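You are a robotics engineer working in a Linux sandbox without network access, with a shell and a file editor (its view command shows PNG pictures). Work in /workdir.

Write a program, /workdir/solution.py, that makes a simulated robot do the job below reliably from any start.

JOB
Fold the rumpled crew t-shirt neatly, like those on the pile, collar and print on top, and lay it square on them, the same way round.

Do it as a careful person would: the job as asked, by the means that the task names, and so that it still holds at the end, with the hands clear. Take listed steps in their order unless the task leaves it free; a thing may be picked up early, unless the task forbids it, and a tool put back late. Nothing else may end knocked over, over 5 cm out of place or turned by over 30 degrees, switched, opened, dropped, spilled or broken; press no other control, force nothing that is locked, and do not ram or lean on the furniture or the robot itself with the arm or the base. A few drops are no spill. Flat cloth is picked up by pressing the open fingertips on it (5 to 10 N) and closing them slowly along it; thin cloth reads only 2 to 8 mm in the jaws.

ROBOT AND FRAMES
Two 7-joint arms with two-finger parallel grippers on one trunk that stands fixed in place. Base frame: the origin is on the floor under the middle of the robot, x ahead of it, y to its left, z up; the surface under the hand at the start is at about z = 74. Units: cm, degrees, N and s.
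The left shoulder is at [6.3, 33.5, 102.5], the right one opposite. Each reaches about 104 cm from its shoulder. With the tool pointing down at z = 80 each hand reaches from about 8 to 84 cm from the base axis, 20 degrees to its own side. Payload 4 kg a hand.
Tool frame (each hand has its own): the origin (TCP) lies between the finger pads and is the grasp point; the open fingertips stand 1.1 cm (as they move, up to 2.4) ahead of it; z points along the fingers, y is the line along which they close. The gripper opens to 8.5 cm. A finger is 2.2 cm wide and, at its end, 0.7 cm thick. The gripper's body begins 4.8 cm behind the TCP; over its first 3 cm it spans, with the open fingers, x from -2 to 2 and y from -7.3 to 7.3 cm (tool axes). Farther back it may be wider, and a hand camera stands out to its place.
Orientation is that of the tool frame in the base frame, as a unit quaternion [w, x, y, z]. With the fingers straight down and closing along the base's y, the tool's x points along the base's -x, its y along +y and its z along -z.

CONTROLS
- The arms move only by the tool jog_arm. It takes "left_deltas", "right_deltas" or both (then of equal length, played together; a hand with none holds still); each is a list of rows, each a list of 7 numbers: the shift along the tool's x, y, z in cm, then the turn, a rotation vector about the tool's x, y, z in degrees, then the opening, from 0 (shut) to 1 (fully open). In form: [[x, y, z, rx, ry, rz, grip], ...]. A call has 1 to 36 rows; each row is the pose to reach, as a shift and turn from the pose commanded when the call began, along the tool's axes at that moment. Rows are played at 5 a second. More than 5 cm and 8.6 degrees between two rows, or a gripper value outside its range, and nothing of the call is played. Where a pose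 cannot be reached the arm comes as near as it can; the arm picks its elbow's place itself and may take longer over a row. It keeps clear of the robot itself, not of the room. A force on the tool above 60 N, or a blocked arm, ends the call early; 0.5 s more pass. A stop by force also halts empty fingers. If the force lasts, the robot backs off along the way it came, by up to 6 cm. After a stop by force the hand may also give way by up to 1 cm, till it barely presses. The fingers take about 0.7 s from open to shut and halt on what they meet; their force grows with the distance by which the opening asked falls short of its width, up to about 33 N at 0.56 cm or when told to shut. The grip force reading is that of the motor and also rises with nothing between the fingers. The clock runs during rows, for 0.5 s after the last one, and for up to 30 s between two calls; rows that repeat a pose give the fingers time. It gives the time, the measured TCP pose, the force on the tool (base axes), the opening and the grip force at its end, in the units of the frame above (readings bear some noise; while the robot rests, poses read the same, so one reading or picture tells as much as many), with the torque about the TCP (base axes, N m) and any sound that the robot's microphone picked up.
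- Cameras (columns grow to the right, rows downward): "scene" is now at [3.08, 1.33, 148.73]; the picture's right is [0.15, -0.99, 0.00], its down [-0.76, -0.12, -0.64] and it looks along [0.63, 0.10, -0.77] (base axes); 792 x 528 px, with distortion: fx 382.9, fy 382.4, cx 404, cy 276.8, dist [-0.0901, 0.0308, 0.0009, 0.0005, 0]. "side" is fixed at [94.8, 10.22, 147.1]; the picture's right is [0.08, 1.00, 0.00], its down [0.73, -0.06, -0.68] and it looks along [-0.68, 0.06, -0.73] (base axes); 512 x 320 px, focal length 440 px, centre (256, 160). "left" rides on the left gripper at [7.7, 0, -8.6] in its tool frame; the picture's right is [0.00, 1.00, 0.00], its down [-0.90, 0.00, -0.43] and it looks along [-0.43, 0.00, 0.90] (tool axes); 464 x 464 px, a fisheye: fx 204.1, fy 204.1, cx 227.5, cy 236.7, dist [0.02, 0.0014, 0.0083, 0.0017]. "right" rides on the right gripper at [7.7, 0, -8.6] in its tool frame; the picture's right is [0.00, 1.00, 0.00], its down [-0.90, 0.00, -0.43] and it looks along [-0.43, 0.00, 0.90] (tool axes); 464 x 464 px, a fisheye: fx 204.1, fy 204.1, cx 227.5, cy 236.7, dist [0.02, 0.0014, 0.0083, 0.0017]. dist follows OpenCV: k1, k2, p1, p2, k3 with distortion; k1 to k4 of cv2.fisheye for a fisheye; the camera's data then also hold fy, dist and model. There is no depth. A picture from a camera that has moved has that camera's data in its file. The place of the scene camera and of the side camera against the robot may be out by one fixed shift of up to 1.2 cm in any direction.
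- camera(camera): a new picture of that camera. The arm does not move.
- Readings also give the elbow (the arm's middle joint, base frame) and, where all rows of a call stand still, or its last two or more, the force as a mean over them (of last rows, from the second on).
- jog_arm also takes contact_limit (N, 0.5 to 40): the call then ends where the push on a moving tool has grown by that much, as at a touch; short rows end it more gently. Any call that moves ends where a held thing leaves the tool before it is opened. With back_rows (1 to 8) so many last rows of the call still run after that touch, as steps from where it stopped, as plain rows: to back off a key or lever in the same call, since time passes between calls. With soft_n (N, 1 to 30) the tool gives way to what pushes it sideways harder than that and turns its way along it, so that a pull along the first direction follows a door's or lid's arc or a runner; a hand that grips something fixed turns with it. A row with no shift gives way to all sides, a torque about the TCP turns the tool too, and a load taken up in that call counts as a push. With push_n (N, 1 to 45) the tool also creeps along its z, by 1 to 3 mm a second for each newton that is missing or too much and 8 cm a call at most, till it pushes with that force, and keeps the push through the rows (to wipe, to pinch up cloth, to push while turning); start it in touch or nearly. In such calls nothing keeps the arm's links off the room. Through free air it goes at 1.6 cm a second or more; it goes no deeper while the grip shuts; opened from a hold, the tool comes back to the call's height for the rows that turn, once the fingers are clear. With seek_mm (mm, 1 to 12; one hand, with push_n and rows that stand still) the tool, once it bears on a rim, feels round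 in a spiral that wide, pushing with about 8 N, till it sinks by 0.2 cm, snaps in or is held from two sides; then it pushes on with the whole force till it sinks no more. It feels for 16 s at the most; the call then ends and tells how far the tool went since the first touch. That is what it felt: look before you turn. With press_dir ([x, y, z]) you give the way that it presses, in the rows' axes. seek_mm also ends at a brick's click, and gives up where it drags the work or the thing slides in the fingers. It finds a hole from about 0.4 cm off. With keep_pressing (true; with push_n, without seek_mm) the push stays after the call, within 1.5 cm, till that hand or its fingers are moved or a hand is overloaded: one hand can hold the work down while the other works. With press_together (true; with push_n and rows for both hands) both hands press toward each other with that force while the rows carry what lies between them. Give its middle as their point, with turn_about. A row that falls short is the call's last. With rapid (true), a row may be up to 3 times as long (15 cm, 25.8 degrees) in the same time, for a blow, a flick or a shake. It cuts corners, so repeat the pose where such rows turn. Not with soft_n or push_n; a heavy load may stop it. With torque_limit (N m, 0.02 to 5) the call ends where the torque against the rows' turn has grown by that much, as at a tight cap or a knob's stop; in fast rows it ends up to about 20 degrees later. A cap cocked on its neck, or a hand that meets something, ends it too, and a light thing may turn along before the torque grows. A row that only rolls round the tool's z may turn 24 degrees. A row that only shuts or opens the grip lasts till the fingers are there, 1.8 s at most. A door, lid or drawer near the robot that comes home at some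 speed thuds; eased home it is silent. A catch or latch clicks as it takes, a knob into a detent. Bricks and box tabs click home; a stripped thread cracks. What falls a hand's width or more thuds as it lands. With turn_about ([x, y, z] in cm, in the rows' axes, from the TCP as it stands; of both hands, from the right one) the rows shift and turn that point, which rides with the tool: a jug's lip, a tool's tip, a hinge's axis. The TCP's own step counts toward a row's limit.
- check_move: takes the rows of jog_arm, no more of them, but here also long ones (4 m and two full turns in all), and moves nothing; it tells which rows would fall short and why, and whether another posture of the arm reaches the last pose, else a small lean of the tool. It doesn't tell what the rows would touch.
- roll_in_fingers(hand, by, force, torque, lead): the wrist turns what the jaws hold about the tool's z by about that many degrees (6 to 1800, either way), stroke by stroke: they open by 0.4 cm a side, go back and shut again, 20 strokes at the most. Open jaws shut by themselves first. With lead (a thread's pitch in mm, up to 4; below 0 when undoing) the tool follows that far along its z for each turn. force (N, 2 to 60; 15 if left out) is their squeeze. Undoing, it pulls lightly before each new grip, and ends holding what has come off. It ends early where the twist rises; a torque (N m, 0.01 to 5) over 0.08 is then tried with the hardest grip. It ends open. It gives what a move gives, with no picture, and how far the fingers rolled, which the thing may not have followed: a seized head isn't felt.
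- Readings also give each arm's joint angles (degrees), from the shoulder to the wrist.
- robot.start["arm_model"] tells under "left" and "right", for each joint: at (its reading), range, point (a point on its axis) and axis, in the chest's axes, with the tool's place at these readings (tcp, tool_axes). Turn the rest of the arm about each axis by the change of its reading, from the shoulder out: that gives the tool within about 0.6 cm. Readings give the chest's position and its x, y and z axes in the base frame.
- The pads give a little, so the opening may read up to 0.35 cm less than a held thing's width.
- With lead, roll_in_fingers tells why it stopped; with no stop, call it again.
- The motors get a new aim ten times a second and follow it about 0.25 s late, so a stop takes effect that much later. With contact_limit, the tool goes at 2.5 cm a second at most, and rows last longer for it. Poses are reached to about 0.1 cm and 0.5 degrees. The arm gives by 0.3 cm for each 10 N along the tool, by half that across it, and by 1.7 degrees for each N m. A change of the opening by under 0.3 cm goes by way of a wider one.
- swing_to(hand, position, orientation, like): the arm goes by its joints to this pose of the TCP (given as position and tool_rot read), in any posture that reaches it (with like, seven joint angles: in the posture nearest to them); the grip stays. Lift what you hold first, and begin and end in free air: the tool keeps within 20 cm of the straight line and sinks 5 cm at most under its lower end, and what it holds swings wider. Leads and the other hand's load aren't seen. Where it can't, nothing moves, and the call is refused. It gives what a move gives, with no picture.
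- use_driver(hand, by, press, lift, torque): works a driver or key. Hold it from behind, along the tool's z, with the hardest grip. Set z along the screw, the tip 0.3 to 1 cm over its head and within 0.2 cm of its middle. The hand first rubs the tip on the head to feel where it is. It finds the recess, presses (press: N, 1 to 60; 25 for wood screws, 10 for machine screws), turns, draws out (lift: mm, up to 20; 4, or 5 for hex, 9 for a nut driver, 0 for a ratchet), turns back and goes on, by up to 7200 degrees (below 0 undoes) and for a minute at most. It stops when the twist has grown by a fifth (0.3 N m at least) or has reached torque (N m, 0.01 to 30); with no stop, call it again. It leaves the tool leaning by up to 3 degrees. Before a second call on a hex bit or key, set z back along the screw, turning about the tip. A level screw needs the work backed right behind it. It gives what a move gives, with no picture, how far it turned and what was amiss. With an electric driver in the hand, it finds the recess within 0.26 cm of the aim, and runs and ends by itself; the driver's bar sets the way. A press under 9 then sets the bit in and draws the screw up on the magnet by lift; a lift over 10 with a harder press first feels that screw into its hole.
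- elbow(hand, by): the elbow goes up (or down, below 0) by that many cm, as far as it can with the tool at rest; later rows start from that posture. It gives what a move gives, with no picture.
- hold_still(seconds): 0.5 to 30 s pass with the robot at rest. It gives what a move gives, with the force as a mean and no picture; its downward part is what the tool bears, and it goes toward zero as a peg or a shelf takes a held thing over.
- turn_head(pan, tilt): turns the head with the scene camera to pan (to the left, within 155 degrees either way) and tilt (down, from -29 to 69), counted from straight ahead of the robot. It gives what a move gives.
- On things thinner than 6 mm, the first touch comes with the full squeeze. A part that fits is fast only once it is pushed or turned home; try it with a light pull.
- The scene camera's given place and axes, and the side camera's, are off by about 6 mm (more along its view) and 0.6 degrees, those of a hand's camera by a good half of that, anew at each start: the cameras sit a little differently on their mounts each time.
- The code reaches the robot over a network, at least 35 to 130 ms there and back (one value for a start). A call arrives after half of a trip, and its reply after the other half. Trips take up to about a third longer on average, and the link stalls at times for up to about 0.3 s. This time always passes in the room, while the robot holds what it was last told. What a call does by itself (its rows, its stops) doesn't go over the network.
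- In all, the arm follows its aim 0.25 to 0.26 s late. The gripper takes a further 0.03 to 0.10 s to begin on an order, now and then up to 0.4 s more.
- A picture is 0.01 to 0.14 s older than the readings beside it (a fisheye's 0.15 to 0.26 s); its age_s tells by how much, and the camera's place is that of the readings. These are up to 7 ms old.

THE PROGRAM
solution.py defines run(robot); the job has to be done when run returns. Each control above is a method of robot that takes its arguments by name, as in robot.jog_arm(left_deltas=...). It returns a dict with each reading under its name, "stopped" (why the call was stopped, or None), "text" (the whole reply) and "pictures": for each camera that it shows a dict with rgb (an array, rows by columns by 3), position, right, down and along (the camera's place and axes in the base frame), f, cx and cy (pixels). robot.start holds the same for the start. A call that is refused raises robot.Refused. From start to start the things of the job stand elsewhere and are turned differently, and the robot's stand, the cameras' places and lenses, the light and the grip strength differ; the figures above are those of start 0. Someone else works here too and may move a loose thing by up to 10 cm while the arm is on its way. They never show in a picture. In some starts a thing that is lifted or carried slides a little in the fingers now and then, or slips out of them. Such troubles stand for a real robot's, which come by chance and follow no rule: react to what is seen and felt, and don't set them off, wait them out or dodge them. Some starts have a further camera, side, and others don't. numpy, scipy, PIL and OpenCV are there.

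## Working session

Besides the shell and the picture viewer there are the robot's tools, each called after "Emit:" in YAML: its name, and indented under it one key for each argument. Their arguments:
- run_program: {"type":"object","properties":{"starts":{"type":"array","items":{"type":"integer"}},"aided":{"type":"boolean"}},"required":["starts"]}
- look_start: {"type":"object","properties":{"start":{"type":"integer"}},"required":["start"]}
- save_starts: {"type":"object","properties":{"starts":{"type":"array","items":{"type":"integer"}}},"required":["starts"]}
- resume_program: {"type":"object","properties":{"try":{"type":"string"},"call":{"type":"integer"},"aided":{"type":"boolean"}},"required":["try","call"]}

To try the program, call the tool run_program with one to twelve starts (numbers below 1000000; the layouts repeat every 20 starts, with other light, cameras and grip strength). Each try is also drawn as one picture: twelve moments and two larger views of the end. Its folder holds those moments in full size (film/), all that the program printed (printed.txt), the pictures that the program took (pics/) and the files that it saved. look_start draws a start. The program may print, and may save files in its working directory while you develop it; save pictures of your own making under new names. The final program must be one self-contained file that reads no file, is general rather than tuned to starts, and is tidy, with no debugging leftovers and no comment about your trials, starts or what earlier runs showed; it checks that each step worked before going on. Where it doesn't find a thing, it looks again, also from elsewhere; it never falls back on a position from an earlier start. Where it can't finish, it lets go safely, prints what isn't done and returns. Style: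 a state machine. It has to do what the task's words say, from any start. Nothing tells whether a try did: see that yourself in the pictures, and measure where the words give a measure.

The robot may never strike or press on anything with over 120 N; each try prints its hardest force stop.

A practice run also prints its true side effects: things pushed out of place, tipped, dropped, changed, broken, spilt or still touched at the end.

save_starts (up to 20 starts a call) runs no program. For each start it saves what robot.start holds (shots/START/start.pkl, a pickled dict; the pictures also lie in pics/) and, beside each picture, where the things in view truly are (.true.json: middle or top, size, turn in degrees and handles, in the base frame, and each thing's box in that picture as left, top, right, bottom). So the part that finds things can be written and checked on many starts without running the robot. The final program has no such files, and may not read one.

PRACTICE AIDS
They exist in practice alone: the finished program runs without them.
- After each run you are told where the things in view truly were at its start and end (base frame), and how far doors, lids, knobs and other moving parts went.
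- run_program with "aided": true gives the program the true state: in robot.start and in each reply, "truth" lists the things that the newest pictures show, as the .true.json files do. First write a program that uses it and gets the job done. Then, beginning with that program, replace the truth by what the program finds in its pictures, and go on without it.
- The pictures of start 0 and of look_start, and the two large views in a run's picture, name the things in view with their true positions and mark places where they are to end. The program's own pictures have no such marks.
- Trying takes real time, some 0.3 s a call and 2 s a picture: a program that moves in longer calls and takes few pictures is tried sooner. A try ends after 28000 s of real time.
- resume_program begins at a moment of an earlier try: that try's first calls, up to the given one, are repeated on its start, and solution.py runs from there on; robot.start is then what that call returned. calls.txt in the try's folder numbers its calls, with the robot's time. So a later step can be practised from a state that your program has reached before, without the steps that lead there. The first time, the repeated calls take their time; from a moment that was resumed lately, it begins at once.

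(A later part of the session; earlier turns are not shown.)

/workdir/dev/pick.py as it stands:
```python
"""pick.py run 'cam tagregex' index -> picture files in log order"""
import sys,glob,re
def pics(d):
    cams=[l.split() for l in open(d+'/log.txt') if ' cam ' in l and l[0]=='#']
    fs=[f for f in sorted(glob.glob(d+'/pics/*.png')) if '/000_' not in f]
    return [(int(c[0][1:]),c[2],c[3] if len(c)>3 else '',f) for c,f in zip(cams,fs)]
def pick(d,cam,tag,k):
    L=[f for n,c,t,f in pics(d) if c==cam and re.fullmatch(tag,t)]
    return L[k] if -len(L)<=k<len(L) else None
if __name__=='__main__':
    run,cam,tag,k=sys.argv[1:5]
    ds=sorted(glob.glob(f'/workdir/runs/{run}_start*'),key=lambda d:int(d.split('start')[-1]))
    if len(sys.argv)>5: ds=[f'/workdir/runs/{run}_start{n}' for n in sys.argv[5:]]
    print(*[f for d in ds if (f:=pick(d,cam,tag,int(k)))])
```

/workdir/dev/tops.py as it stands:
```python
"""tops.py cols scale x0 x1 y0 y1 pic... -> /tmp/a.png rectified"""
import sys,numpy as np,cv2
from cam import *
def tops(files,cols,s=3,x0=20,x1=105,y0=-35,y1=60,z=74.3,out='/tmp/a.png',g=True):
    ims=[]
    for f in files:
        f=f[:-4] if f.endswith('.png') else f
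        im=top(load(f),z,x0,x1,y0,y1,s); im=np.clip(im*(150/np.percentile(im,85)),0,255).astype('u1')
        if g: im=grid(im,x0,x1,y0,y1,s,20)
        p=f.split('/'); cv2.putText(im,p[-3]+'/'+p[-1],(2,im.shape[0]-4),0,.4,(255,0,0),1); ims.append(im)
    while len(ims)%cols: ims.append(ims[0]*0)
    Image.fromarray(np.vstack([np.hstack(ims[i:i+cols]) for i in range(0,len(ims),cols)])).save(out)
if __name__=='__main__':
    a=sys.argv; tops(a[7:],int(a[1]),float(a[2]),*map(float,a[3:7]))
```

Emit:
run_program:
  starts: [0,1,2,3,4,5,6,7,8,9,10,11]
  aided: true

```text
start 0: the program ran to its end; ended at 139 s after 73 calls; force stops 0; side effects: none; picture: runs/009_start0/film.png
truly, at the start (base frame, cm): blue crew t-shirt middle [57.7, 14.7, 78.4], its own corners (two of the hem, then the upper outer ends) [[48.3, 13.9, 74.4], [58.7, 16.6, 74.2], [49.6, 2.2, 75.2], [50.8, 20.7, 74.1]], the middle of its top edge [68.6, 11.6, 74.5], 12% lying open; folded crew t-shirt middle [54.3, -33.7, 77.7], turned -79.0 degrees; folded crew t-shirt middle [54.5, -32.5, 75.7], turned -82.0 degrees; shirt board middle [54.1, -33.5, 74.4], turned -81.0 degrees
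truly, at the end (base frame, cm): blue crew t-shirt middle [51.1, -33.3, 80.3], its own corners (two of the hem, then the upper outer ends) [[64.1, -32.8, 78.9], [66.3, -39.4, 78.9], [50.1, -31.7, 78.8], [60.2, -33.0, 79.5]], the middle of its top edge [66.0, -32.2, 79.1], 27% lying open; folded crew t-shirt middle [54.3, -33.7, 77.7], turned -79.0 degrees; folded crew t-shirt middle [54.5, -32.5, 75.7], turned -82.0 degrees
get ready
survey
spread
survey
fold in half
survey
fold sides onto pile
inspect
done

start 1: the program ran to its end; ended at 137 s after 73 calls; force stops 0; side effects: none; picture: runs/009_start1/film.png
truly, at the start (base frame, cm): blue crew t-shirt middle [59.3, 10.2, 78.4], its own corners (two of the hem, then the upper outer ends) [[68.7, 11.0, 74.4], [58.3, 8.4, 74.2], [67.4, 22.8, 75.2], [66.2, 4.3, 74.1]], the middle of its top edge [48.4, 13.4, 74.5], 12% lying open; folded crew t-shirt middle [56.0, -34.1, 77.7], turned -94.0 degrees; folded crew t-shirt middle [56.5, -34.2, 75.7], turned -96.0 degrees; shirt board middle [55.9, -33.8, 74.4], turned -95.0 degrees
truly, at the end (base frame, cm): blue crew t-shirt middle [55.0, -32.0, 80.2], its own corners (two of the hem, then the upper outer ends) [[71.0, -30.8, 80.0], [67.4, -40.3, 78.9], [56.2, -29.9, 78.8], [61.1, -36.0, 79.3]], the middle of its top edge [70.2, -34.8, 79.4], 26% lying open; folded crew t-shirt middle [56.0, -34.1, 77.7], turned -94.0 degrees; folded crew t-shirt middle [56.5, -34.2, 75.7], turned -96.0 degrees
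get ready
survey
spread
survey
fold in half
survey
fold sides onto pile
inspect
done

start 2: the program ran to its end; ended at 138 s after 74 calls; force stops 0; side effects: none; picture: runs/009_start2/film.png
truly, at the start (base frame, cm): blue crew t-shirt middle [59.3, 10.2, 78.4], its own corners (two of the hem, then the upper outer ends) [[68.7, 11.0, 74.4], [58.3, 8.4, 74.2], [67.4, 22.8, 75.2], [66.2, 4.3, 74.1]], the middle of its top edge [48.4, 13.4, 74.5], 12% lying open; folded crew t-shirt middle [53.5, -36.6, 77.7], turned -90.0 degrees; folded crew t-shirt middle [54.1, -36.4, 75.7], turned -93.0 degrees; shirt board middle [53.4, -36.4, 74.4], turned -92.0 degrees
truly, at the end (base frame, cm): blue crew t-shirt middle [52.8, -35.9, 80.0], its own corners (two of the hem, then the upper outer ends) [[69.1, -32.9, 78.9], [67.4, -40.9, 78.9], [56.6, -33.2, 78.8], [56.7, -41.1, 80.3]], the middle of its top edge [69.7, -35.5, 79.9], 27% lying open; folded crew t-shirt middle [53.5, -36.6, 77.7], turned -90.0 degrees; folded crew t-shirt middle [54.1, -36.4, 75.7], turned -93.0 degrees
get ready
survey
spread
survey
fold in half
survey
fold sides onto pile
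inspect
done

start 3: the program ran to its end; ended at 138 s after 72 calls; force stops 0; side effects: none; picture: runs/009_start3/film.png
truly, at the start (base frame, cm): blue crew t-shirt middle [57.7, 14.8, 78.4], its own corners (two of the hem, then the upper outer ends) [[48.3, 13.9, 74.4], [58.7, 16.6, 74.2], [49.6, 2.2, 75.2], [50.8, 20.7, 74.1]], the middle of its top edge [68.6, 11.6, 74.5], 12% lying open; folded crew t-shirt middle [56.4, -33.1, 77.7], turned -96.0 degrees; folded crew t-shirt middle [56.9, -33.3, 75.7], turned -99.0 degrees; shirt board middle [56.3, -32.9, 74.4], turned -98.0 degrees
truly, at the end (base frame, cm): blue crew t-shirt middle [69.9, 17.1, 76.4], its own corners (two of the hem, then the upper outer ends) [[71.7, 4.8, 74.3], [51.6, 13.0, 74.2], [55.8, 28.8, 76.5], [72.7, 15.9, 74.1]], the middle of its top edge [61.2, 7.3, 76.3], 27% lying open; folded crew t-shirt middle [56.4, -33.1, 77.7], turned -96.0 degrees; folded crew t-shirt middle [56.9, -33.3, 75.7], turned -99.0 degrees
get ready
survey
spread
survey
fold in half
survey
fold sides onto pile
  trouble: row 1 steps farther than a row can; nothing moved
recover
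  trouble: row 1 steps farther than a row can; nothing moved
recover
  trouble: row 1 steps farther than a row can; nothing moved
recover
  trouble: row 1 steps farther than a row can; nothing moved
give up
NOT DONE: the shirt is not folded and lying square on the pile

start 4: the program ran to its end; ended at 139 s after 72 calls; force stops 0; side effects: none; picture: runs/009_start4/film.png
truly, at the start (base frame, cm): blue crew t-shirt middle [59.3, 10.2, 78.4], its own corners (two of the hem, then the upper outer ends) [[68.7, 11.1, 74.4], [58.3, 8.4, 74.2], [67.4, 22.8, 75.2], [66.2, 4.3, 74.1]], the middle of its top edge [48.4, 13.4, 74.5], 12% lying open; folded crew t-shirt middle [55.9, -33.7, 77.7], turned -100.0 degrees; folded crew t-shirt middle [56.3, -33.4, 75.7], turned -103.0 degrees; shirt board middle [55.8, -33.5, 74.4], turned -102.0 degrees
truly, at the end (base frame, cm): blue crew t-shirt middle [54.6, -31.9, 79.9], its own corners (two of the hem, then the upper outer ends) [[71.5, -32.9, 78.9], [67.6, -42.0, 78.8], [58.4, -30.2, 78.8], [59.2, -38.4, 79.2]], the middle of its top edge [71.0, -34.3, 79.6], 28% lying open; folded crew t-shirt middle [55.9, -33.7, 77.7], turned -100.0 degrees; folded crew t-shirt middle [56.3, -33.4, 75.7], turned -103.0 degrees
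get ready
survey
spread
survey
fold in half
survey
fold sides onto pile
inspect
done

start 5: the program ran to its end; ended at 147 s after 76 calls; force stops 0; side effects: none; picture: runs/009_start5/film.png
truly, at the start (base frame, cm): blue crew t-shirt middle [57.7, 14.7, 78.4], its own corners (two of the hem, then the upper outer ends) [[48.3, 13.9, 74.4], [58.7, 16.6, 74.2], [49.6, 2.2, 75.2], [50.8, 20.7, 74.1]], the middle of its top edge [68.6, 11.6, 74.5], 12% lying open
truly, at the end (base frame, cm): blue crew t-shirt middle [49.7, -36.4, 80.0], its own corners (two of the hem, then the upper outer ends) [[63.4, -34.9, 78.9], [64.5, -45.4, 78.9], [54.1, -32.1, 78.9], [56.5, -38.3, 79.3]], the middle of its top edge [65.9, -37.4, 79.2], 27% lying open; folded crew t-shirt middle [51.4, -38.0, 77.7], turned -89.0 degrees; folded crew t-shirt middle [52.0, -37.5, 75.7], turned -91.0 degrees
get ready
survey
spread
survey
fold in half
survey
fold sides onto pile
inspect
  trouble: stopped in row 14 (left hand): the arm was blocked (upper arm on something outside); the commanded pose is now the measured one
recover
survey
fetch from pile
give up
NOT DONE: the shirt is not folded and lying square on the pile

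start 6: the program ran to its end; ended at 144 s after 73 calls; force stops 0; side effects: none; picture: runs/009_start6/film.png
truly, at the start (base frame, cm): blue crew t-shirt middle [59.3, 10.2, 78.4], its own corners (two of the hem, then the upper outer ends) [[68.7, 11.0, 74.4], [58.3, 8.4, 74.2], [67.4, 22.8, 75.2], [66.2, 4.3, 74.1]], the middle of its top edge [48.4, 13.4, 74.5], 12% lying open; folded crew t-shirt middle [55.5, -32.3, 77.7], turned -87.0 degrees; folded crew t-shirt middle [55.9, -31.6, 75.7], turned -90.0 degrees; shirt board middle [55.4, -32.0, 74.4], turned -89.0 degrees
truly, at the end (base frame, cm): blue crew t-shirt middle [53.9, -31.6, 80.3], its own corners (two of the hem, then the upper outer ends) [[68.3, -30.9, 78.9], [60.3, -35.3, 80.0], [60.8, -28.9, 78.8], [63.5, -34.1, 79.2]], the middle of its top edge [69.6, -32.0, 79.4], 27% lying open; folded crew t-shirt middle [55.5, -32.3, 77.7], turned -87.0 degrees; folded crew t-shirt middle [55.9, -31.6, 75.7], turned -90.0 degrees
get ready
survey
spread
survey
fold in half
survey
fold sides onto pile
inspect
done

start 7: the program ran to its end; ended at 148 s after 75 calls; force stops 0; side effects: none; picture: runs/009_start7/film.png
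truly, at the start (base frame, cm): blue crew t-shirt middle [57.7, 14.7, 78.4], its own corners (two of the hem, then the upper outer ends) [[48.3, 13.9, 74.4], [58.7, 16.6, 74.2], [49.6, 2.2, 75.2], [50.8, 20.7, 74.1]], the middle of its top edge [68.6, 11.6, 74.5], 12% lying open; folded crew t-shirt middle [54.4, -31.7, 77.7], turned -94.0 degrees; folded crew t-shirt middle [54.9, -31.9, 75.7], turned -97.0 degrees
truly, at the end (base frame, cm): blue crew t-shirt middle [53.4, -29.1, 79.9], its own corners (two of the hem, then the upper outer ends) [[68.9, -27.8, 79.0], [66.1, -39.2, 78.9], [58.4, -27.4, 78.8], [57.3, -32.6, 79.9]], the middle of its top edge [69.2, -30.4, 79.4], 28% lying open; folded crew t-shirt middle [54.4, -31.7, 77.7], turned -94.0 degrees
get ready
survey
spread
survey
fold in half
survey
fold sides onto pile
inspect
done

start 8: the program ran to its end; ended at 151 s after 73 calls; force stops 0; side effects: none; picture: runs/009_start8/film.png
truly, at the start (base frame, cm): blue crew t-shirt middle [57.7, 14.8, 78.4], its own corners (two of the hem, then the upper outer ends) [[48.3, 13.9, 74.4], [58.7, 16.6, 74.2], [49.6, 2.2, 75.2], [50.8, 20.7, 74.1]], the middle of its top edge [68.6, 11.6, 74.5], 12% lying open
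truly, at the end (base frame, cm): blue crew t-shirt middle [48.9, -38.2, 79.8], its own corners (two of the hem, then the upper outer ends) [[38.8, -43.4, 79.4], [31.8, -36.0, 74.2], [65.4, -33.9, 78.8], [62.8, -37.3, 80.9]], the middle of its top edge [70.1, -35.3, 78.9], 31% lying open; folded crew t-shirt middle [54.9, -37.9, 77.7], turned -85.0 degrees; folded crew t-shirt middle [55.2, -37.0, 75.7], turned -87.0 degrees
get ready
survey
spread
survey
fold in half
survey
fold sides onto pile
inspect
done

start 9: the program ran to its end; ended at 142 s after 73 calls; force stops 0; side effects: none; picture: runs/009_start9/film.png
truly, at the start (base frame, cm): blue crew t-shirt middle [59.3, 10.2, 78.4], its own corners (two of the hem, then the upper outer ends) [[68.7, 11.0, 74.4], [58.3, 8.4, 74.2], [67.4, 22.8, 75.2], [66.2, 4.3, 74.1]], the middle of its top edge [48.4, 13.4, 74.5], 12% lying open; folded crew t-shirt middle [53.7, -34.4, 77.7], turned -92.0 degrees; folded crew t-shirt middle [54.2, -34.3, 75.7], turned -94.0 degrees
truly, at the end (base frame, cm): blue crew t-shirt middle [52.6, -32.7, 79.9], its own corners (two of the hem, then the upper outer ends) [[69.9, -30.7, 79.3], [67.2, -40.4, 78.9], [57.5, -30.4, 78.8], [59.8, -38.2, 79.6]], the middle of its top edge [68.2, -31.9, 79.5], 28% lying open; folded crew t-shirt middle [53.7, -34.4, 77.7], turned -92.0 degrees; folded crew t-shirt middle [54.2, -34.3, 75.7], turned -94.0 degrees
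get ready
survey
spread
survey
fold in half
survey
fold sides onto pile
inspect
done

start 10: the program ran to its end; ended at 108 s after 57 calls; force stops 0; side effects: none; picture: runs/009_start10/film.png
truly, at the start (base frame, cm): blue crew t-shirt middle [59.3, 10.2, 78.4], its own corners (two of the hem, then the upper outer ends) [[68.7, 11.0, 74.4], [58.3, 8.4, 74.2], [67.4, 22.8, 75.2], [66.2, 4.3, 74.1]], the middle of its top edge [48.4, 13.4, 74.5], 12% lying open; folded crew t-shirt middle [53.2, -38.9, 77.7], turned -95.0 degrees; folded crew t-shirt middle [53.7, -39.1, 75.7], turned -98.0 degrees
truly, at the end (base frame, cm): blue crew t-shirt middle [73.6, 8.1, 74.7], its own corners (two of the hem, then the upper outer ends) [[56.8, -0.3, 74.9], [87.9, -30.7, 74.2], [49.0, -6.3, 74.1], [90.2, 45.1, 74.7]], the middle of its top edge [58.7, 28.6, 74.2], 62% lying open; folded crew t-shirt middle [53.2, -38.9, 77.7], turned -95.0 degrees; folded crew t-shirt middle [53.7, -39.1, 75.7], turned -98.0 degrees
get ready
survey
spread
survey
spread
survey
give up
NOT DONE: the shirt is not folded and lying square on the pile

start 11: the program ran to its end; ended at 152 s after 76 calls; force stops 0; side effects: none; picture: runs/009_start11/film.png
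truly, at the start (base frame, cm): blue crew t-shirt middle [57.7, 14.7, 78.4], its own corners (two of the hem, then the upper outer ends) [[48.3, 13.9, 74.4], [58.7, 16.6, 74.2], [49.6, 2.2, 75.2], [50.8, 20.7, 74.1]], the middle of its top edge [68.6, 11.6, 74.5], 12% lying open
truly, at the end (base frame, cm): blue crew t-shirt middle [52.9, -35.7, 79.8], its own corners (two of the hem, then the upper outer ends) [[66.6, -33.8, 78.9], [68.3, -45.9, 78.9], [58.6, -32.7, 78.8], [59.9, -39.5, 80.0]], the middle of its top edge [68.9, -34.2, 79.3], 28% lying open; folded crew t-shirt middle [53.2, -38.1, 77.7], turned -87.0 degrees; folded crew t-shirt middle [53.6, -37.4, 75.7], turned -89.0 degrees
get ready
survey
spread
survey
fold in half
survey
fold sides onto pile
inspect
done
```

```bash
cd /workdir/dev; for n in 0 1 2 3 4 5 6 7 8 9 10 11; do echo "== $n $(head -1 ../runs/009_start$n/log.txt | cut -c50-200)"; grep -E '^(collar|fold|drift)' ../runs/009_start$n/log.txt | tr '\n' ';'; echo; grep 'press<pinch<fold_sides' ../runs/009_start$n/log.txt | tail -1 | grep -o 'gap [0-9.]*' | tr '\n' ' '; grep 'hold_' ../runs/009_start$n/log.txt | grep -o 'F\[[^]]*\] gap [0-9.]*' | tr '\n' ' '; grep own ../runs/009_start$n/log.txt | tail -1 | grep -o 'top.*'; done; python3 tops.py 5 6.4 30 80 -60 -10 $(python3 pick.py 009 right 'inspect' 0)
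```

```text
== 0 SIDE_INSET': 2.5, 'SIDE_STRETCH': 2.5, 'LEFT_YAW': 90, 'SLANT': 0, 'OUTWARD': None, 'SIDE_GAP': 6, 'TURN_FROM': -180}
fold [58.41, 14.32] 2.22 32.88 area 2024.94 print 48.44;collar [60.26, 25.3] -29.76 0.16 area 2024.94 print 48.44 [-0.55, 19.71];drift [-0.26, -0.93];drift [0.76, -0.75];fold [43.71, 4.68] 41.88 35.07 area 1697.19 print 47.75;drift [-0.25, -0.95];drift [0.4, -0.6];
gap 0.63 gap 0.48 F[4.4, 1.3, -1.5] gap 0.53 F[-4.1, -0.8, -0.7] gap 0.44 top 84.7
== 1 SIDE_INSET': 1, 'SIDE_STRETCH': 1.5, 'LEFT_YAW': 90, 'SLANT': 0, 'OUTWARD': None, 'SIDE_GAP': 6, 'TURN_FROM': -180}
collar [57.17, 33.44] -45.4 0.16 area 2229.75 print 54.25 [0.08, 18.88];drift [0.28, -0.97];drift [1.46, -1.11];fold [43.57, 5.34] 40.77 34.82 area 1756.25 print 57.38;drift [1.17, -1.82];drift [1.49, -1.47];
gap 0.45 gap 0.64 F[4.6, -0.3, -1.4] gap 0.33 F[-4.5, 0.7, -1.2] gap 0.61 top 84.9
== 2 SIDE_INSET': 2.5, 'SIDE_STRETCH': 1, 'LEFT_YAW': 90, 'SLANT': 0, 'OUTWARD': 0, 'SIDE_GAP': 6, 'TURN_FROM': -180}
fold [54.91, 17.85] -2.74 36.3 area 2240.44 print 56.81;collar [58.34, 31.78] -42.28 0.44 area 2240.44 print 56.81 [-0.71, 21.25];drift [-1.06, -0.96];drift [-0.94, 0.45];fold [45.02, 5.48] 40.04 33.54 area 1803.62 print 52.25;drift [-1.19, 0.39];drift [-1.03, 1.01];
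gap 0.66 gap 0.7 F[3.3, 0.5, -1.2] gap 0.54 F[-3.4, 0.6, -0.3] gap 0.58 top 83.1
== 3 SIDE_INSET': 2.5, 'SIDE_STRETCH': 1, 'LEFT_YAW': 50, 'SLANT': 0, 'OUTWARD': None, 'SIDE_GAP': 6, 'TURN_FROM': -90}
collar [56.77, 31.4] -45.7 0.12 area 2407.0 print 49.19 [-0.51, 19.15];drift [1.1, 0.22];drift [0.77, 0.42];fold [42.52, 4.48] 39.68 34.73 area 1709.75 print 48.06;drift [0.58, 0.63];drift [0.91, 0.77];
gap 0.68 gap 0.75 top 84.2
== 4 SIDE_INSET': 2.5, 'SIDE_STRETCH': 1, 'LEFT_YAW': 65, 'SLANT': 0, 'OUTWARD': None, 'SIDE_GAP': 6, 'TURN_FROM': -180}
fold [54.05, 17.9] -0.71 39.43 area 2333.19 print 49.56;collar [58.77, 31.59] -43.59 0.11 area 2333.19 print 49.56 [-0.46, 19.72];drift [-1.3, -0.6];drift [-0.17, 0.52];fold [44.07, 5.17] 40.98 34.81 area 1716.88 print 49.12;drift [-1.19, 0.29];drift [-0.43, 0.75];
gap 0.66 gap 0.74 F[5.3, -0.4, -1.8] gap 0.52 F[-5.6, 0.4, -0.2] gap 0.67 top 83.0
== 5 SIDE_INSET': 2.5, 'SIDE_STRETCH': 1, 'LEFT_YAW': 115, 'SLANT': 0, 'OUTWARD': None, 'SIDE_GAP': 6, 'TURN_FROM': -180}
fold [59.63, 14.91] 0.55 31.86 area 1897.19 print 54.62;collar [61.87, 25.92] -32.27 0.13 area 1897.19 print 54.62 [-0.37, 19.7];drift [-0.26, -0.25];drift [-0.61, -0.55];fold [44.6, 4.3] 40.77 35.15 area 1592.94 print 53.94;drift [0.2, -0.8];drift [-0.86, -0.35];
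gap 0.62 gap 0.63 F[2.1, -0.3, -0.2] gap 0.43 F[-2.5, -0.3, -0.7] gap 0.62 top 83.1
== 6 SIDE_INSET': 2.5, 'SIDE_STRETCH': 1, 'LEFT_YAW': 90, 'SLANT': -5, 'OUTWARD': None, 'SIDE_GAP': 6, 'TURN_FROM': -180}
fold [56.18, 14.68] 2.14 36.26 area 2234.81 print 51.06;collar [59.24, 28.49] -38.22 0.21 area 2234.81 print 51.06 [-0.62, 20.39];drift [-0.58, -0.19];drift [0.7, 0.03];fold [45.26, 4.04] 41.84 34.0 area 1745.62 print 48.25;drift [-0.67, -0.09];drift [0.46, 0.1];
gap 0.68 gap 0.58 F[2.3, 1.0, -0.9] gap 0.46 F[-2.6, 0.5, -0.3] gap 0.56 top 83.8
== 7 SIDE_INSET': 0.5, 'SIDE_STRETCH': 2, 'LEFT_YAW': 90, 'SLANT': 0, 'OUTWARD': 5, 'SIDE_GAP': 7.5, 'TURN_FROM': -90}
collar [57.28, 31.31] -43.02 0.17 area 2374.38 print 51.19 [-0.1, 19.58];drift [-0.35, -2.27];drift [0.26, -1.67];fold [44.31, 6.29] 41.06 35.29 area 1719.38 print 51.75;drift [-0.68, -3.23];drift [-0.14, -1.46];
gap 0.73 gap 0.82 F[5.2, 0.3, -0.6] gap 0.46 F[-5.3, -0.4, -0.3] gap 0.73 top 83.1
== 8 SIDE_INSET': 1.5, 'SIDE_STRETCH': 1.5, 'LEFT_YAW': 90, 'SLANT': -7, 'OUTWARD': 0, 'SIDE_GAP': 6, 'TURN_FROM': -180}
fold [57.92, 15.1] 1.97 32.16 area 1957.94 print 50.25;collar [60.11, 26.32] -32.85 0.12 area 1957.94 print 50.25 [0.06, 19.59];drift [-0.03, -0.27];drift [1.23, -0.94];fold [42.93, 4.5] 39.25 35.37 area 1707.56 print 51.5;drift [0.72, -0.36];drift [0.78, -1.03];
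gap 0.8 gap 0.62 F[1.0, -0.2, -0.1] gap 0.42 F[-2.3, -1.2, -1.4] gap 0.47 top 84.3
== 9 SIDE_INSET': 1.5, 'SIDE_STRETCH': 1, 'LEFT_YAW': 65, 'SLANT': -3, 'OUTWARD': 0, 'SIDE_GAP': 6, 'TURN_FROM': -180}
collar [57.9, 30.93] -41.86 0.13 area 2489.25 print 52.19 [-0.46, 20.25];drift [-1.67, -1.48];drift [-0.48, 0.13];fold [45.21, 5.8] 40.93 34.7 area 1748.75 print 49.19;drift [-2.77, 0.46];drift [-1.05, 0.71];
gap 0.65 gap 0.7 F[2.5, 0.3, 0.0] gap 0.59 F[-2.2, -0.4, -0.9] gap 0.61 top 83.5
== 10 'SIDE_INSET': 1.5, 'SIDE_STRETCH': 1.5, 'LEFT_YAW': 90, 'SLANT': 0, 'OUTWARD': 8, 'SIDE_GAP': 6, 'TURN_FROM': -180}
fold [56.86, 14.76] -1.61 33.42 area 2116.25 print 50.31;collar [48.19, 4.11] -9.95 0.66 area 2116.25 print 50.31 [14.7, 25.21];
top 77.7
== 11 'SIDE_INSET': 1.5, 'SIDE_STRETCH': 1.5, 'LEFT_YAW': 70, 'SLANT': -3, 'OUTWARD': 5, 'SIDE_GAP': 7.5, 'TURN_FROM': -90}
collar [58.39, 31.43] -44.54 0.12 area 2441.19 print 41.06 [-0.61, 19.56];drift [-0.57, -1.51];drift [0.3, -1.7];fold [43.49, 6.05] 40.1 35.53 area 1758.75 print 40.06;drift [0.26, -1.6];drift [0.14, -1.53];
gap 0.69 gap 0.75 F[3.7, 0.8, -0.3] gap 0.6 F[-3.6, -0.9, -0.9] gap 0.72 top 83.0
```

View /tmp/a.png

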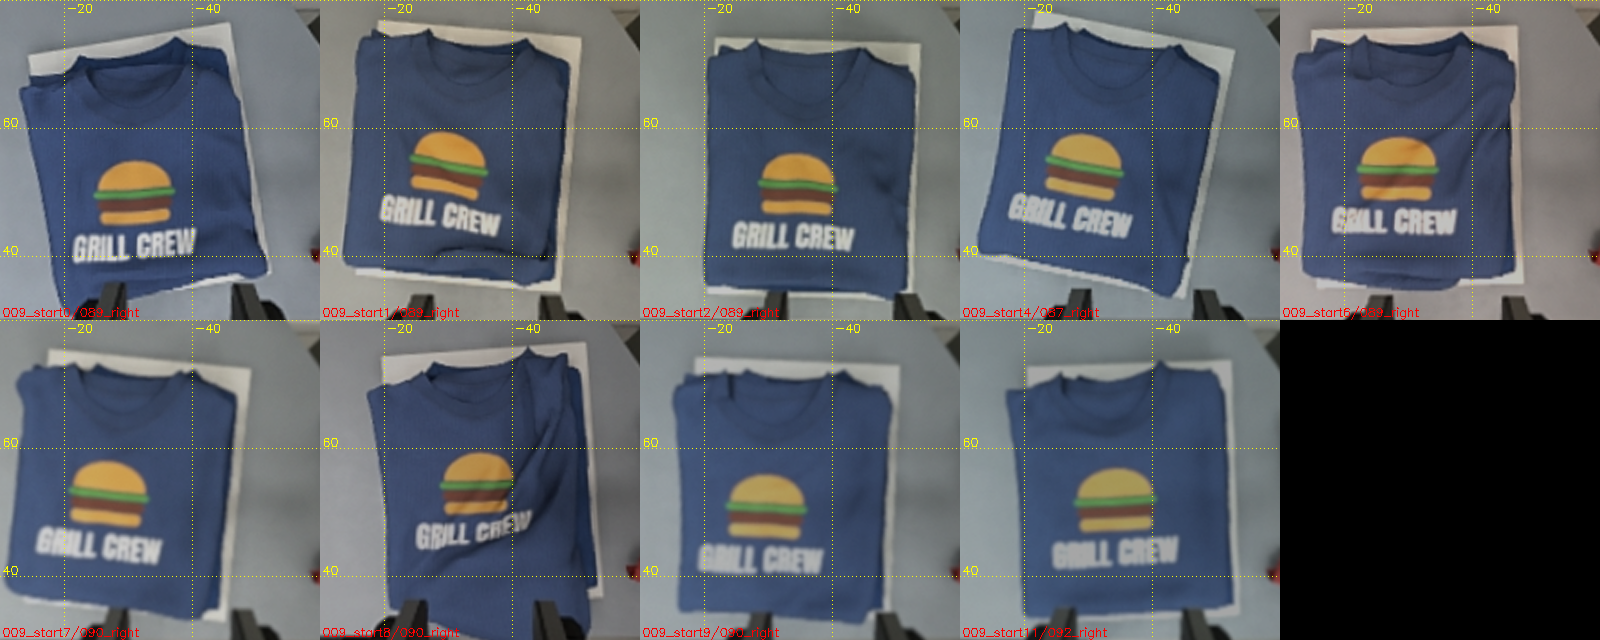

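```bash
cd /workdir/runs; echo 3; grep -v own 009_start3/log.txt | tail -32 | cut -c1-300; echo 5; grep -v own 009_start5/log.txt | tail -16 | cut -c1-330; echo 8; grep -A30 'press<pinch<fold_sides' 009_start8/log.txt | grep -v ' cam ' | tail -22 | cut -c1-250
```

```text
3
pile 55.84 -33.25 0 0 172.81
#49 jog_a t=107.4 real=754 hover<aim<fold_sides_onto_pile | l [73.4, 12.4, 91.1] F[0.6, -0.7, 0.3] gap 5.99 q[16, 59, -20, 36, 28, 80, 111] | r [54.1, -5.2, 90.5] F[-0.1, -0.4, -0.8] gap 6.03 q[26, 30, 1, 97, -15, 35, -142] ey=24  
#50 cam left aim<fold_sides_onto_pile
drift [0.58, 0.63]
#51 cam right aim<fold_sides_onto_pile
drift [0.91, 0.77]
#52 jog_a t=110.1 real=768 pinch<fold_sides_onto_pile | l [76.2, 15.0, 77.6] F[-0.6, -0.9, -0.4] gap 5.99 q[13, 69, -18, 39, 29, 67, 110] | r [57.7, -0.6, 77.6] F[-0.1, 0.7, -0.1] gap 6.03 q[26, 47, -1, 92, -19, 22, -138] ey=24  
#53 jog_a t=111.3 real=781 press<pinch<fold_sides_onto_pile | l [76.4, 15.1, 76.6] F[-1.2, 0.8, 2.1] gap 5.99 q[13, 70, -18, 39, 30, 66, 110] | r [58.0, -0.4, 76.6] F[1.1, 0.0, 1.1] gap 6.03 q[26, 48, -1, 92, -19, 21, -138] ey=24  
#54 jog_a t=112.6 real=792 press<pinch<fold_sides_onto_pile | l [76.5, 15.1, 76.5] F[-1.1, -0.6, 6.5] gap 6.04 q[13, 70, -18, 39, 30, 66, 110] | r [58.2, -0.2, 76.5] F[-1.8, -1.7, 8.1] gap 6.09 q[27, 49, -1, 91, -19, 21, -138] ey=24  
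#55 jog_a t=115.0 real=824 press<pinch<fold_sides_onto_pile | l [76.7, 15.1, 77.0] F[0.2, -0.3, 9.7] gap 0.68 q[13, 70, -18, 38, 29, 67, 110] | r [58.3, -0.0, 77.0] F[0.0, 1.7, 9.7] gap 0.75 q[26, 48, -2, 92, -20, 21, -138] ey=25  
#56 jog_a t=116.8 real=849 carry<lift<fold_sides_onto_pile | l [76.7, 15.8, 97.4] F[-2.3, -1.6, -0.6] gap 0.64 q[3, 54, -32, 42, 28, 72, 155] | r [58.0, -0.1, 97.5] F[1.9, 1.6, -1.0] gap 0.75 q[36, 35, 11, 72, -14, 60, -157] ey=31  
#57 jog_a t=119.2 real=871 carry<fold_sides_onto_pile | l [76.2, 15.9, 98.4] F[-3.1, -3.2, 0.4] gap 0.67 q[-4, 67, -87, 41, 78, 89, 175] | r [58.2, -0.2, 98.5] F[4.1, 3.2, -0.4] gap 0.67 q[35, 35, 11, 69, -13, 63, -157] ey=37  SHORT clock: 119.2 left_position: [76.23, 15.89, 98.38] left_tool_rot: [0
>>   trouble: row 1 steps farther than a row can; nothing moved
>> recover
#58 jog_a t=122.6 real=900 release<recover | l [76.4, 16.2, 98.3] F[0.2, -0.8, -0.6] gap 0.64 q[-5, 67, -87, 41, 78, 89, 175] | r [56.8, -1.9, 107.2] F[0.1, 0.3, 0.5] gap 3.97 q[35, 31, 12, 61, -12, 76, -158] ey=37  
#59 jog_a t=127.2 real=935 recover | l [76.4, 16.2, 98.3] F[1.3, 0.4, -1.0] gap 0.64 q[-4, 67, -86, 41, 78, 89, 175] | r [50.0, -37.0, 119.9] F[0.7, 0.9, -0.1] gap 3.97 q[-6, 10, -1, 67, 0, 91, 5] ey=37  
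#60 jog_a t=128.8 real=948 trail_onto_table<recover | l [75.9, 16.2, 100.6] F[-0.3, 0.0, -1.4] gap 0.64 q[-4, 70, -102, 43, 93, 96, 175] | r [50.1, -37.0, 119.9] F[-0.1, 0.1, 0.1] gap 3.97 q[-6, 10, -1, 67, 0, 91, 5] ey=38  SHORT clock: 128.8 left_position: [75.91, 16.18, 100.61] left_tool_rot: [0.1
>>   trouble: row 1 steps farther than a row can; nothing moved
>> recover
#61 jog_a t=130.2 real=955 release<recover | l [75.9, 16.2, 100.6] F[-0.5, 0.2, -1.0] gap 0.64 q[-4, 70, -102, 43, 93, 96, 175] | r [50.1, -37.0, 119.9] F[-0.2, -0.3, 0.0] gap 3.97 q[-6, 10, -1, 67, 0, 91, 5] ey=38  
#62 jog_a t=131.0 real=961 recover | l [75.9, 16.2, 100.6] F[-0.2, -0.4, -1.1] gap 0.64 q[-4, 70, -102, 43, 93, 96, 175] | r [50.0, -37.0, 120.0] F[-0.4, 0.9, 0.0] gap 3.97 q[-6, 10, -1, 67, 0, 91, 5] ey=38  
#63 jog_a t=132.0 real=970 trail_onto_table<recover | l [75.8, 16.3, 100.6] F[1.1, -0.6, -1.4] gap 0.64 q[-4, 70, -104, 43, 95, 97, 175] | r [50.0, -37.0, 120.0] F[-0.6, 0.2, 0.0] gap 3.97 q[-6, 10, -1, 67, 0, 91, 5] ey=38  SHORT clock: 132.0 left_position: [75.83, 16.29, 100.64] left_tool_rot: [0.1
>>   trouble: row 1 steps farther than a row can; nothing moved
>> recover
#64 jog_a t=133.5 real=978 release<recover | l [75.8, 16.3, 100.6] F[-0.4, 0.0, -0.5] gap 0.64 q[-4, 70, -104, 43, 95, 97, 175] | r [50.0, -37.0, 120.0] F[0.2, 0.7, 0.3] gap 3.97 q[-6, 10, -1, 67, 0, 91, 5] ey=38  
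#65 jog_a t=134.3 real=983 recover | l [75.8, 16.3, 100.6] F[-0.2, 0.0, -0.6] gap 0.64 q[-4, 70, -104, 43, 95, 97, 175] | r [50.0, -37.0, 120.0] F[1.1, 0.3, -0.2] gap 3.97 q[-6, 10, -1, 67, 0, 91, 5] ey=38  
#66 jog_a t=135.4 real=990 trail_onto_table<recover | l [75.8, 16.3, 100.6] F[0.4, 0.0, -0.9] gap 0.64 q[-4, 70, -104, 43, 95, 97, 175] | r [50.0, -37.0, 120.0] F[-0.3, 0.2, 1.1] gap 3.97 q[-6, 10, -1, 67, 0, 91, 5] ey=38  SHORT clock: 135.4 left_position: [75.83, 16.28, 100.65] left_tool_rot: [0.15
>>   trouble: row 1 steps farther than a row can; nothing moved
>> give up
>> NOT DONE: the shirt is not folded and lying square on the pile
#67 jog_a t=137.2 real=1009 release<give_up | l [75.8, 16.4, 100.7] F[-0.3, -1.3, -0.3] gap 4.04 q[-4, 70, -104, 43, 95, 97, 175] | r [50.0, -37.0, 120.0] F[0.4, -0.6, -0.4] gap 3.97 q[-6, 10, -1, 67, 0, 91, 5] ey=38  
#68 jog_a t=138.0 real=1017 give_up | l [75.8, 16.4, 100.7] F[-0.1, 0.5, 0.5] gap 4.04 q[-4, 70, -104, 43, 95, 97, 175] | r [50.0, -37.0, 120.0] F[0.4, 0.6, 0.9] gap 3.97 q[-6, 10, -1, 67, 0, 91, 5] ey=38  SHORT clock: 138.0 left_position: [75.76, 16.35, 100.72] left_tool_rot: [0.155, 0.295, 0.943, 
5
#68 cam side _snap<_lay<fold_sides_onto_pile
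#69 jog_a t=132.5 real=1145 release<fold_sides_onto_pile | l [35.4, -16.9, 89.3] F[0.2, 0.7, 0.3] gap 3.52 q[12, 44, -49, 110, 23, 5, -91] | r [61.6, -20.3, 91.8] F[0.4, 0.1, 0.2] gap 3.48 q[18, 48, -11, 62, 28, 82, -28] ey=28  
>> inspect
#70 jog_a t=136.5 real=1149 park<inspect | l [44.7, 25.3, 115.7] F[0.8, 0.0, -0.6] gap 3.52 q[-52, 30, -95, 79, 24, 90, -42] | r [52.6, -32.8, 112.9] F[0.4, 1.0, -0.3] gap 3.48 q[-6, 20, -16, 66, 11, 91, -6] ey=50 STOP stopped in row 14 (left hand): the arm was blocked (upper arm on something outside); the commanded pose is now 
>>   trouble: stopped in row 14 (left hand): the arm was blocked (upper arm on something outside); the commanded pose is now the measured one
>> recover
#71 jog_a t=138.7 real=1152 release<recover | l [44.7, 25.3, 115.7] F[-0.1, -0.3, 0.6] gap 4.01 q[-52, 30, -95, 79, 24, 90, -42] | r [52.6, -32.7, 112.9] F[0.0, -0.1, -0.4] gap 3.94 q[-6, 20, -16, 66, 11, 92, -6] ey=50  
>> survey
#72 jog_a t=140.3 real=1154 park<survey | l [48.0, 39.8, 123.9] F[0.5, 0.0, 0.3] gap 4.01 q[-62, 27, -98, 66, 39, 101, -20] | r [50.0, -36.9, 119.9] F[0.2, -1.2, -0.5] gap 3.94 q[-16, 11, -14, 67, 3, 91, 2] ey=50  
#73 swing t=144.9 real=1159 swing<park<survey | l [48.0, 40.0, 124.0] F[0.3, 0.2, 0.5] gap 4.01 q[-21, 5, -13, 67, 2, 91, 8] | r [50.0, -36.9, 119.9] F[0.4, -0.7, 0.1] gap 3.94 q[-16, 11, -14, 67, 3, 91, 2] ey=35  
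#74 cam scene survey
>> fetch from pile
>> give up
>> NOT DONE: the shirt is not folded and lying square on the pile
#75 jog_a t=146.3 real=1163 release<give_up | l [48.0, 40.0, 124.0] F[-0.2, 0.0, -0.3] gap 4.01 q[-21, 5, -13, 66, 2, 91, 8] | r [50.0, -36.9, 119.9] F[0.3, 0.5, -0.3] gap 3.94 q[-16, 11, -14, 67, 3, 91, 2] ey=35  
#76 jog_a t=147.0 real=1164 give_up | l [47.9, 40.0, 124.0] F[0.4, 0.6, 0.4] gap 4.01 q[-21, 5, -13, 67, 1, 91, 8] | r [50.1, -37.0, 120.0] F[-0.4, -0.5, 0.3] gap 3.94 q[-16, 11, -14, 66, 3, 91, 2] ey=35  
8
      own [[65.5, -12.2, 74.2], [34.2, 20.7, 74.2], [38.0, 36.0, 74.1], [76.1, -7.2, 74.1]] neck [46.9, 8.5, 74.7] open 0.49 top 78.4
#53 jog_a t=121.0 real=1019 press<pinch<fold_sides_onto_pile | l [78.5, 15.2, 77.0] F[-0.1, 0.8, 9.5] gap 0.8 q[16, 70, -12, 39, 30, 63, 108] | r [58.6, -1.7, 77.2] F[2.0, 0.7, 10.1] gap 0.62 q[19, 48, -10, 92, -2, 19, -152] ey=22  
      own [[64.7, -11.3, 74.2], [36.2, 20.2, 74.2], [39.0, 36.2, 74.1], [74.8, -6.9, 74.1]] neck [48.9, 7.2, 74.7] open 0.47 top 78.2
#54 jog_a t=123.3 real=1045 carry<lift<fold_sides_onto_pile | l [78.8, 16.3, 97.3] F[-0.2, -0.7, -0.4] gap 0.71 q[5, 53, -23, 42, 21, 66, 118] | r [58.0, -2.0, 97.6] F[1.6, -0.2, -1.2] gap 0.62 q[25, 34, -4, 74, -3, 58, -162] ey=31  
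      own [[58.4, -1.5, 82.1], [44.5, 10.2, 74.2], [42.3, 30.1, 74.3], [66.8, -2.6, 79.8]] neck [54.5, 0.1, 82.1] open 0.31 top 97.2
#55 jog_a t=126.5 real=1074 carry<fold_sides_onto_pile | l [55.0, 25.8, 126.8] F[0.2, -0.9, -0.9] gap 0.68 q[-14, 17, -23, 50, -5, 95, 71] | r [59.5, -2.6, 133.1] F[-0.2, 1.2, -0.4] gap 0.51 q[14, 17, -17, 48, -2, 71, -104] ey=37  
      own [[64.4, -2.2, 117.7], [68.1, 4.3, 98.0], [57.0, -0.8, 82.3], [67.0, 2.5, 115.7]] neck [63.8, -4.7, 118.4] open 0.12 top 132.5
#58 jog_a t=130.3 real=1130 carry<fold_sides_onto_pile | l [40.2, 2.1, 129.5] F[0.4, -0.8, -0.6] gap 0.42 q[6, 4, -30, 63, -9, 84, -17] | r [65.1, -9.5, 136.1] F[-0.8, 0.1, -0.9] gap 0.47 q[2, 17, -25, 49, 1, 64, -37] ey=33  
      own [[44.0, 2.2, 97.1], [40.0, 4.7, 82.0], [65.1, -12.7, 86.1], [67.6, -4.4, 118.7]] neck [72.6, -9.4, 122.4] open 0.12 top 136.9
#59 jog_a t=132.7 real=1161 carry<fold_sides_onto_pile | l [37.6, -28.3, 129.1] F[1.6, 0.1, -0.7] gap 0.42 q[43, 32, -26, 35, -2, 74, -66] | r [63.6, -27.9, 136.2] F[-2.6, 0.2, -1.1] gap 0.47 q[-15, 18, -28, 40, 2, 83, 2] ey=18  
      own [[39.2, -32.4, 96.7], [33.8, -35.4, 82.4], [65.1, -33.8, 86.6], [64.8, -25.9, 117.6]] neck [70.2, -25.6, 122.4] open 0.14 top 137.2
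#60 hold_ t=134.3 real=1176 fold_sides_onto_pile | l [37.7, -28.2, 129.1] F[1.0, -0.2, -0.1] gap 0.42 q[43, 32, -26, 35, -2, 74, -66] | r [63.7, -27.9, 136.0] F[-2.3, -1.2, -1.4] gap 0.47 q[-15, 18, -28, 40, 2, 82, 2] ey=18  
      own [[39.1, -29.3, 96.7], [33.7, -28.8, 82.2], [64.9, -32.2, 86.2], [64.4, -24.2, 117.6]] neck [70.6, -25.6, 122.3] open 0.12 top 137.1
#64 jog_a t=138.6 real=1222 lay<_lay<fold_sides_onto_pile | l [39.6, -50.7, 105.7] F[0.9, 0.2, -0.7] gap 0.43 q[54, 58, -26, 36, 1, 36, -64] | r [66.8, -50.2, 113.6] F[0.0, 0.2, -0.5] gap 0.47 q[-26, 41, -21, 32, 7, 96, 22] ey=4  
      own [[39.8, -44.6, 79.8], [31.9, -36.0, 74.2], [65.4, -34.0, 79.2], [66.0, -47.5, 94.0]] neck [71.3, -46.9, 98.5] open 0.22 top 113.9
#67 jog_a t=142.8 real=1263 lay<_lay<fold_sides_onto_pile | l [37.0, -24.1, 83.4] F[0.6, -0.9, 0.8] gap 0.43 q[40, 47, -23, 90, 4, 18, -62] | r [64.4, -22.2, 83.4] F[-0.7, -0.5, 0.4] gap 0.43 q[17, 54, -8, 65, 30, 70, -25] ey=14  
      own [[38.8, -43.4, 79.5], [31.8, -36.0, 74.2], [65.4, -33.9, 78.8], [62.8, -37.3, 80.9]] neck [70.0, -35.2, 78.9] open 0.3 top 84.3
#69 jog_a t=145.7 real=1280 release<fold_sides_onto_pile | l [36.8, -19.6, 91.0] F[0.0, -0.8, 0.2] gap 3.54 q[33, 36, -28, 95, 2, 25, -59] | r [64.0, -18.9, 91.5] F[0.3, -0.8, 0.3] gap 3.56 q[19, 50, -10, 57, 29, 82, -23] ey=20  
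      own [[38.8, -43.4, 79.4], [31.8, -36.0, 74.2], [65.4, -33.9, 78.8], [62.8, -37.3, 80.9]] neck [70.1, -35.3, 78.9] open 0.31 top 84.3
>> inspect
#70 jog_a t=150.3 real=1284 park<inspect | l [47.8, 40.1, 124.0] F[-0.2, -0.1, 0.5] gap 3.54 q[-27, 6, -20, 67, 2, 91, 8] | r [50.2, -36.8, 120.2] F[1.1, -0.2, -0.4] gap 3.56 q[-14, 11, -13, 66, 3, 91, 2] ey=35  
>> done
```

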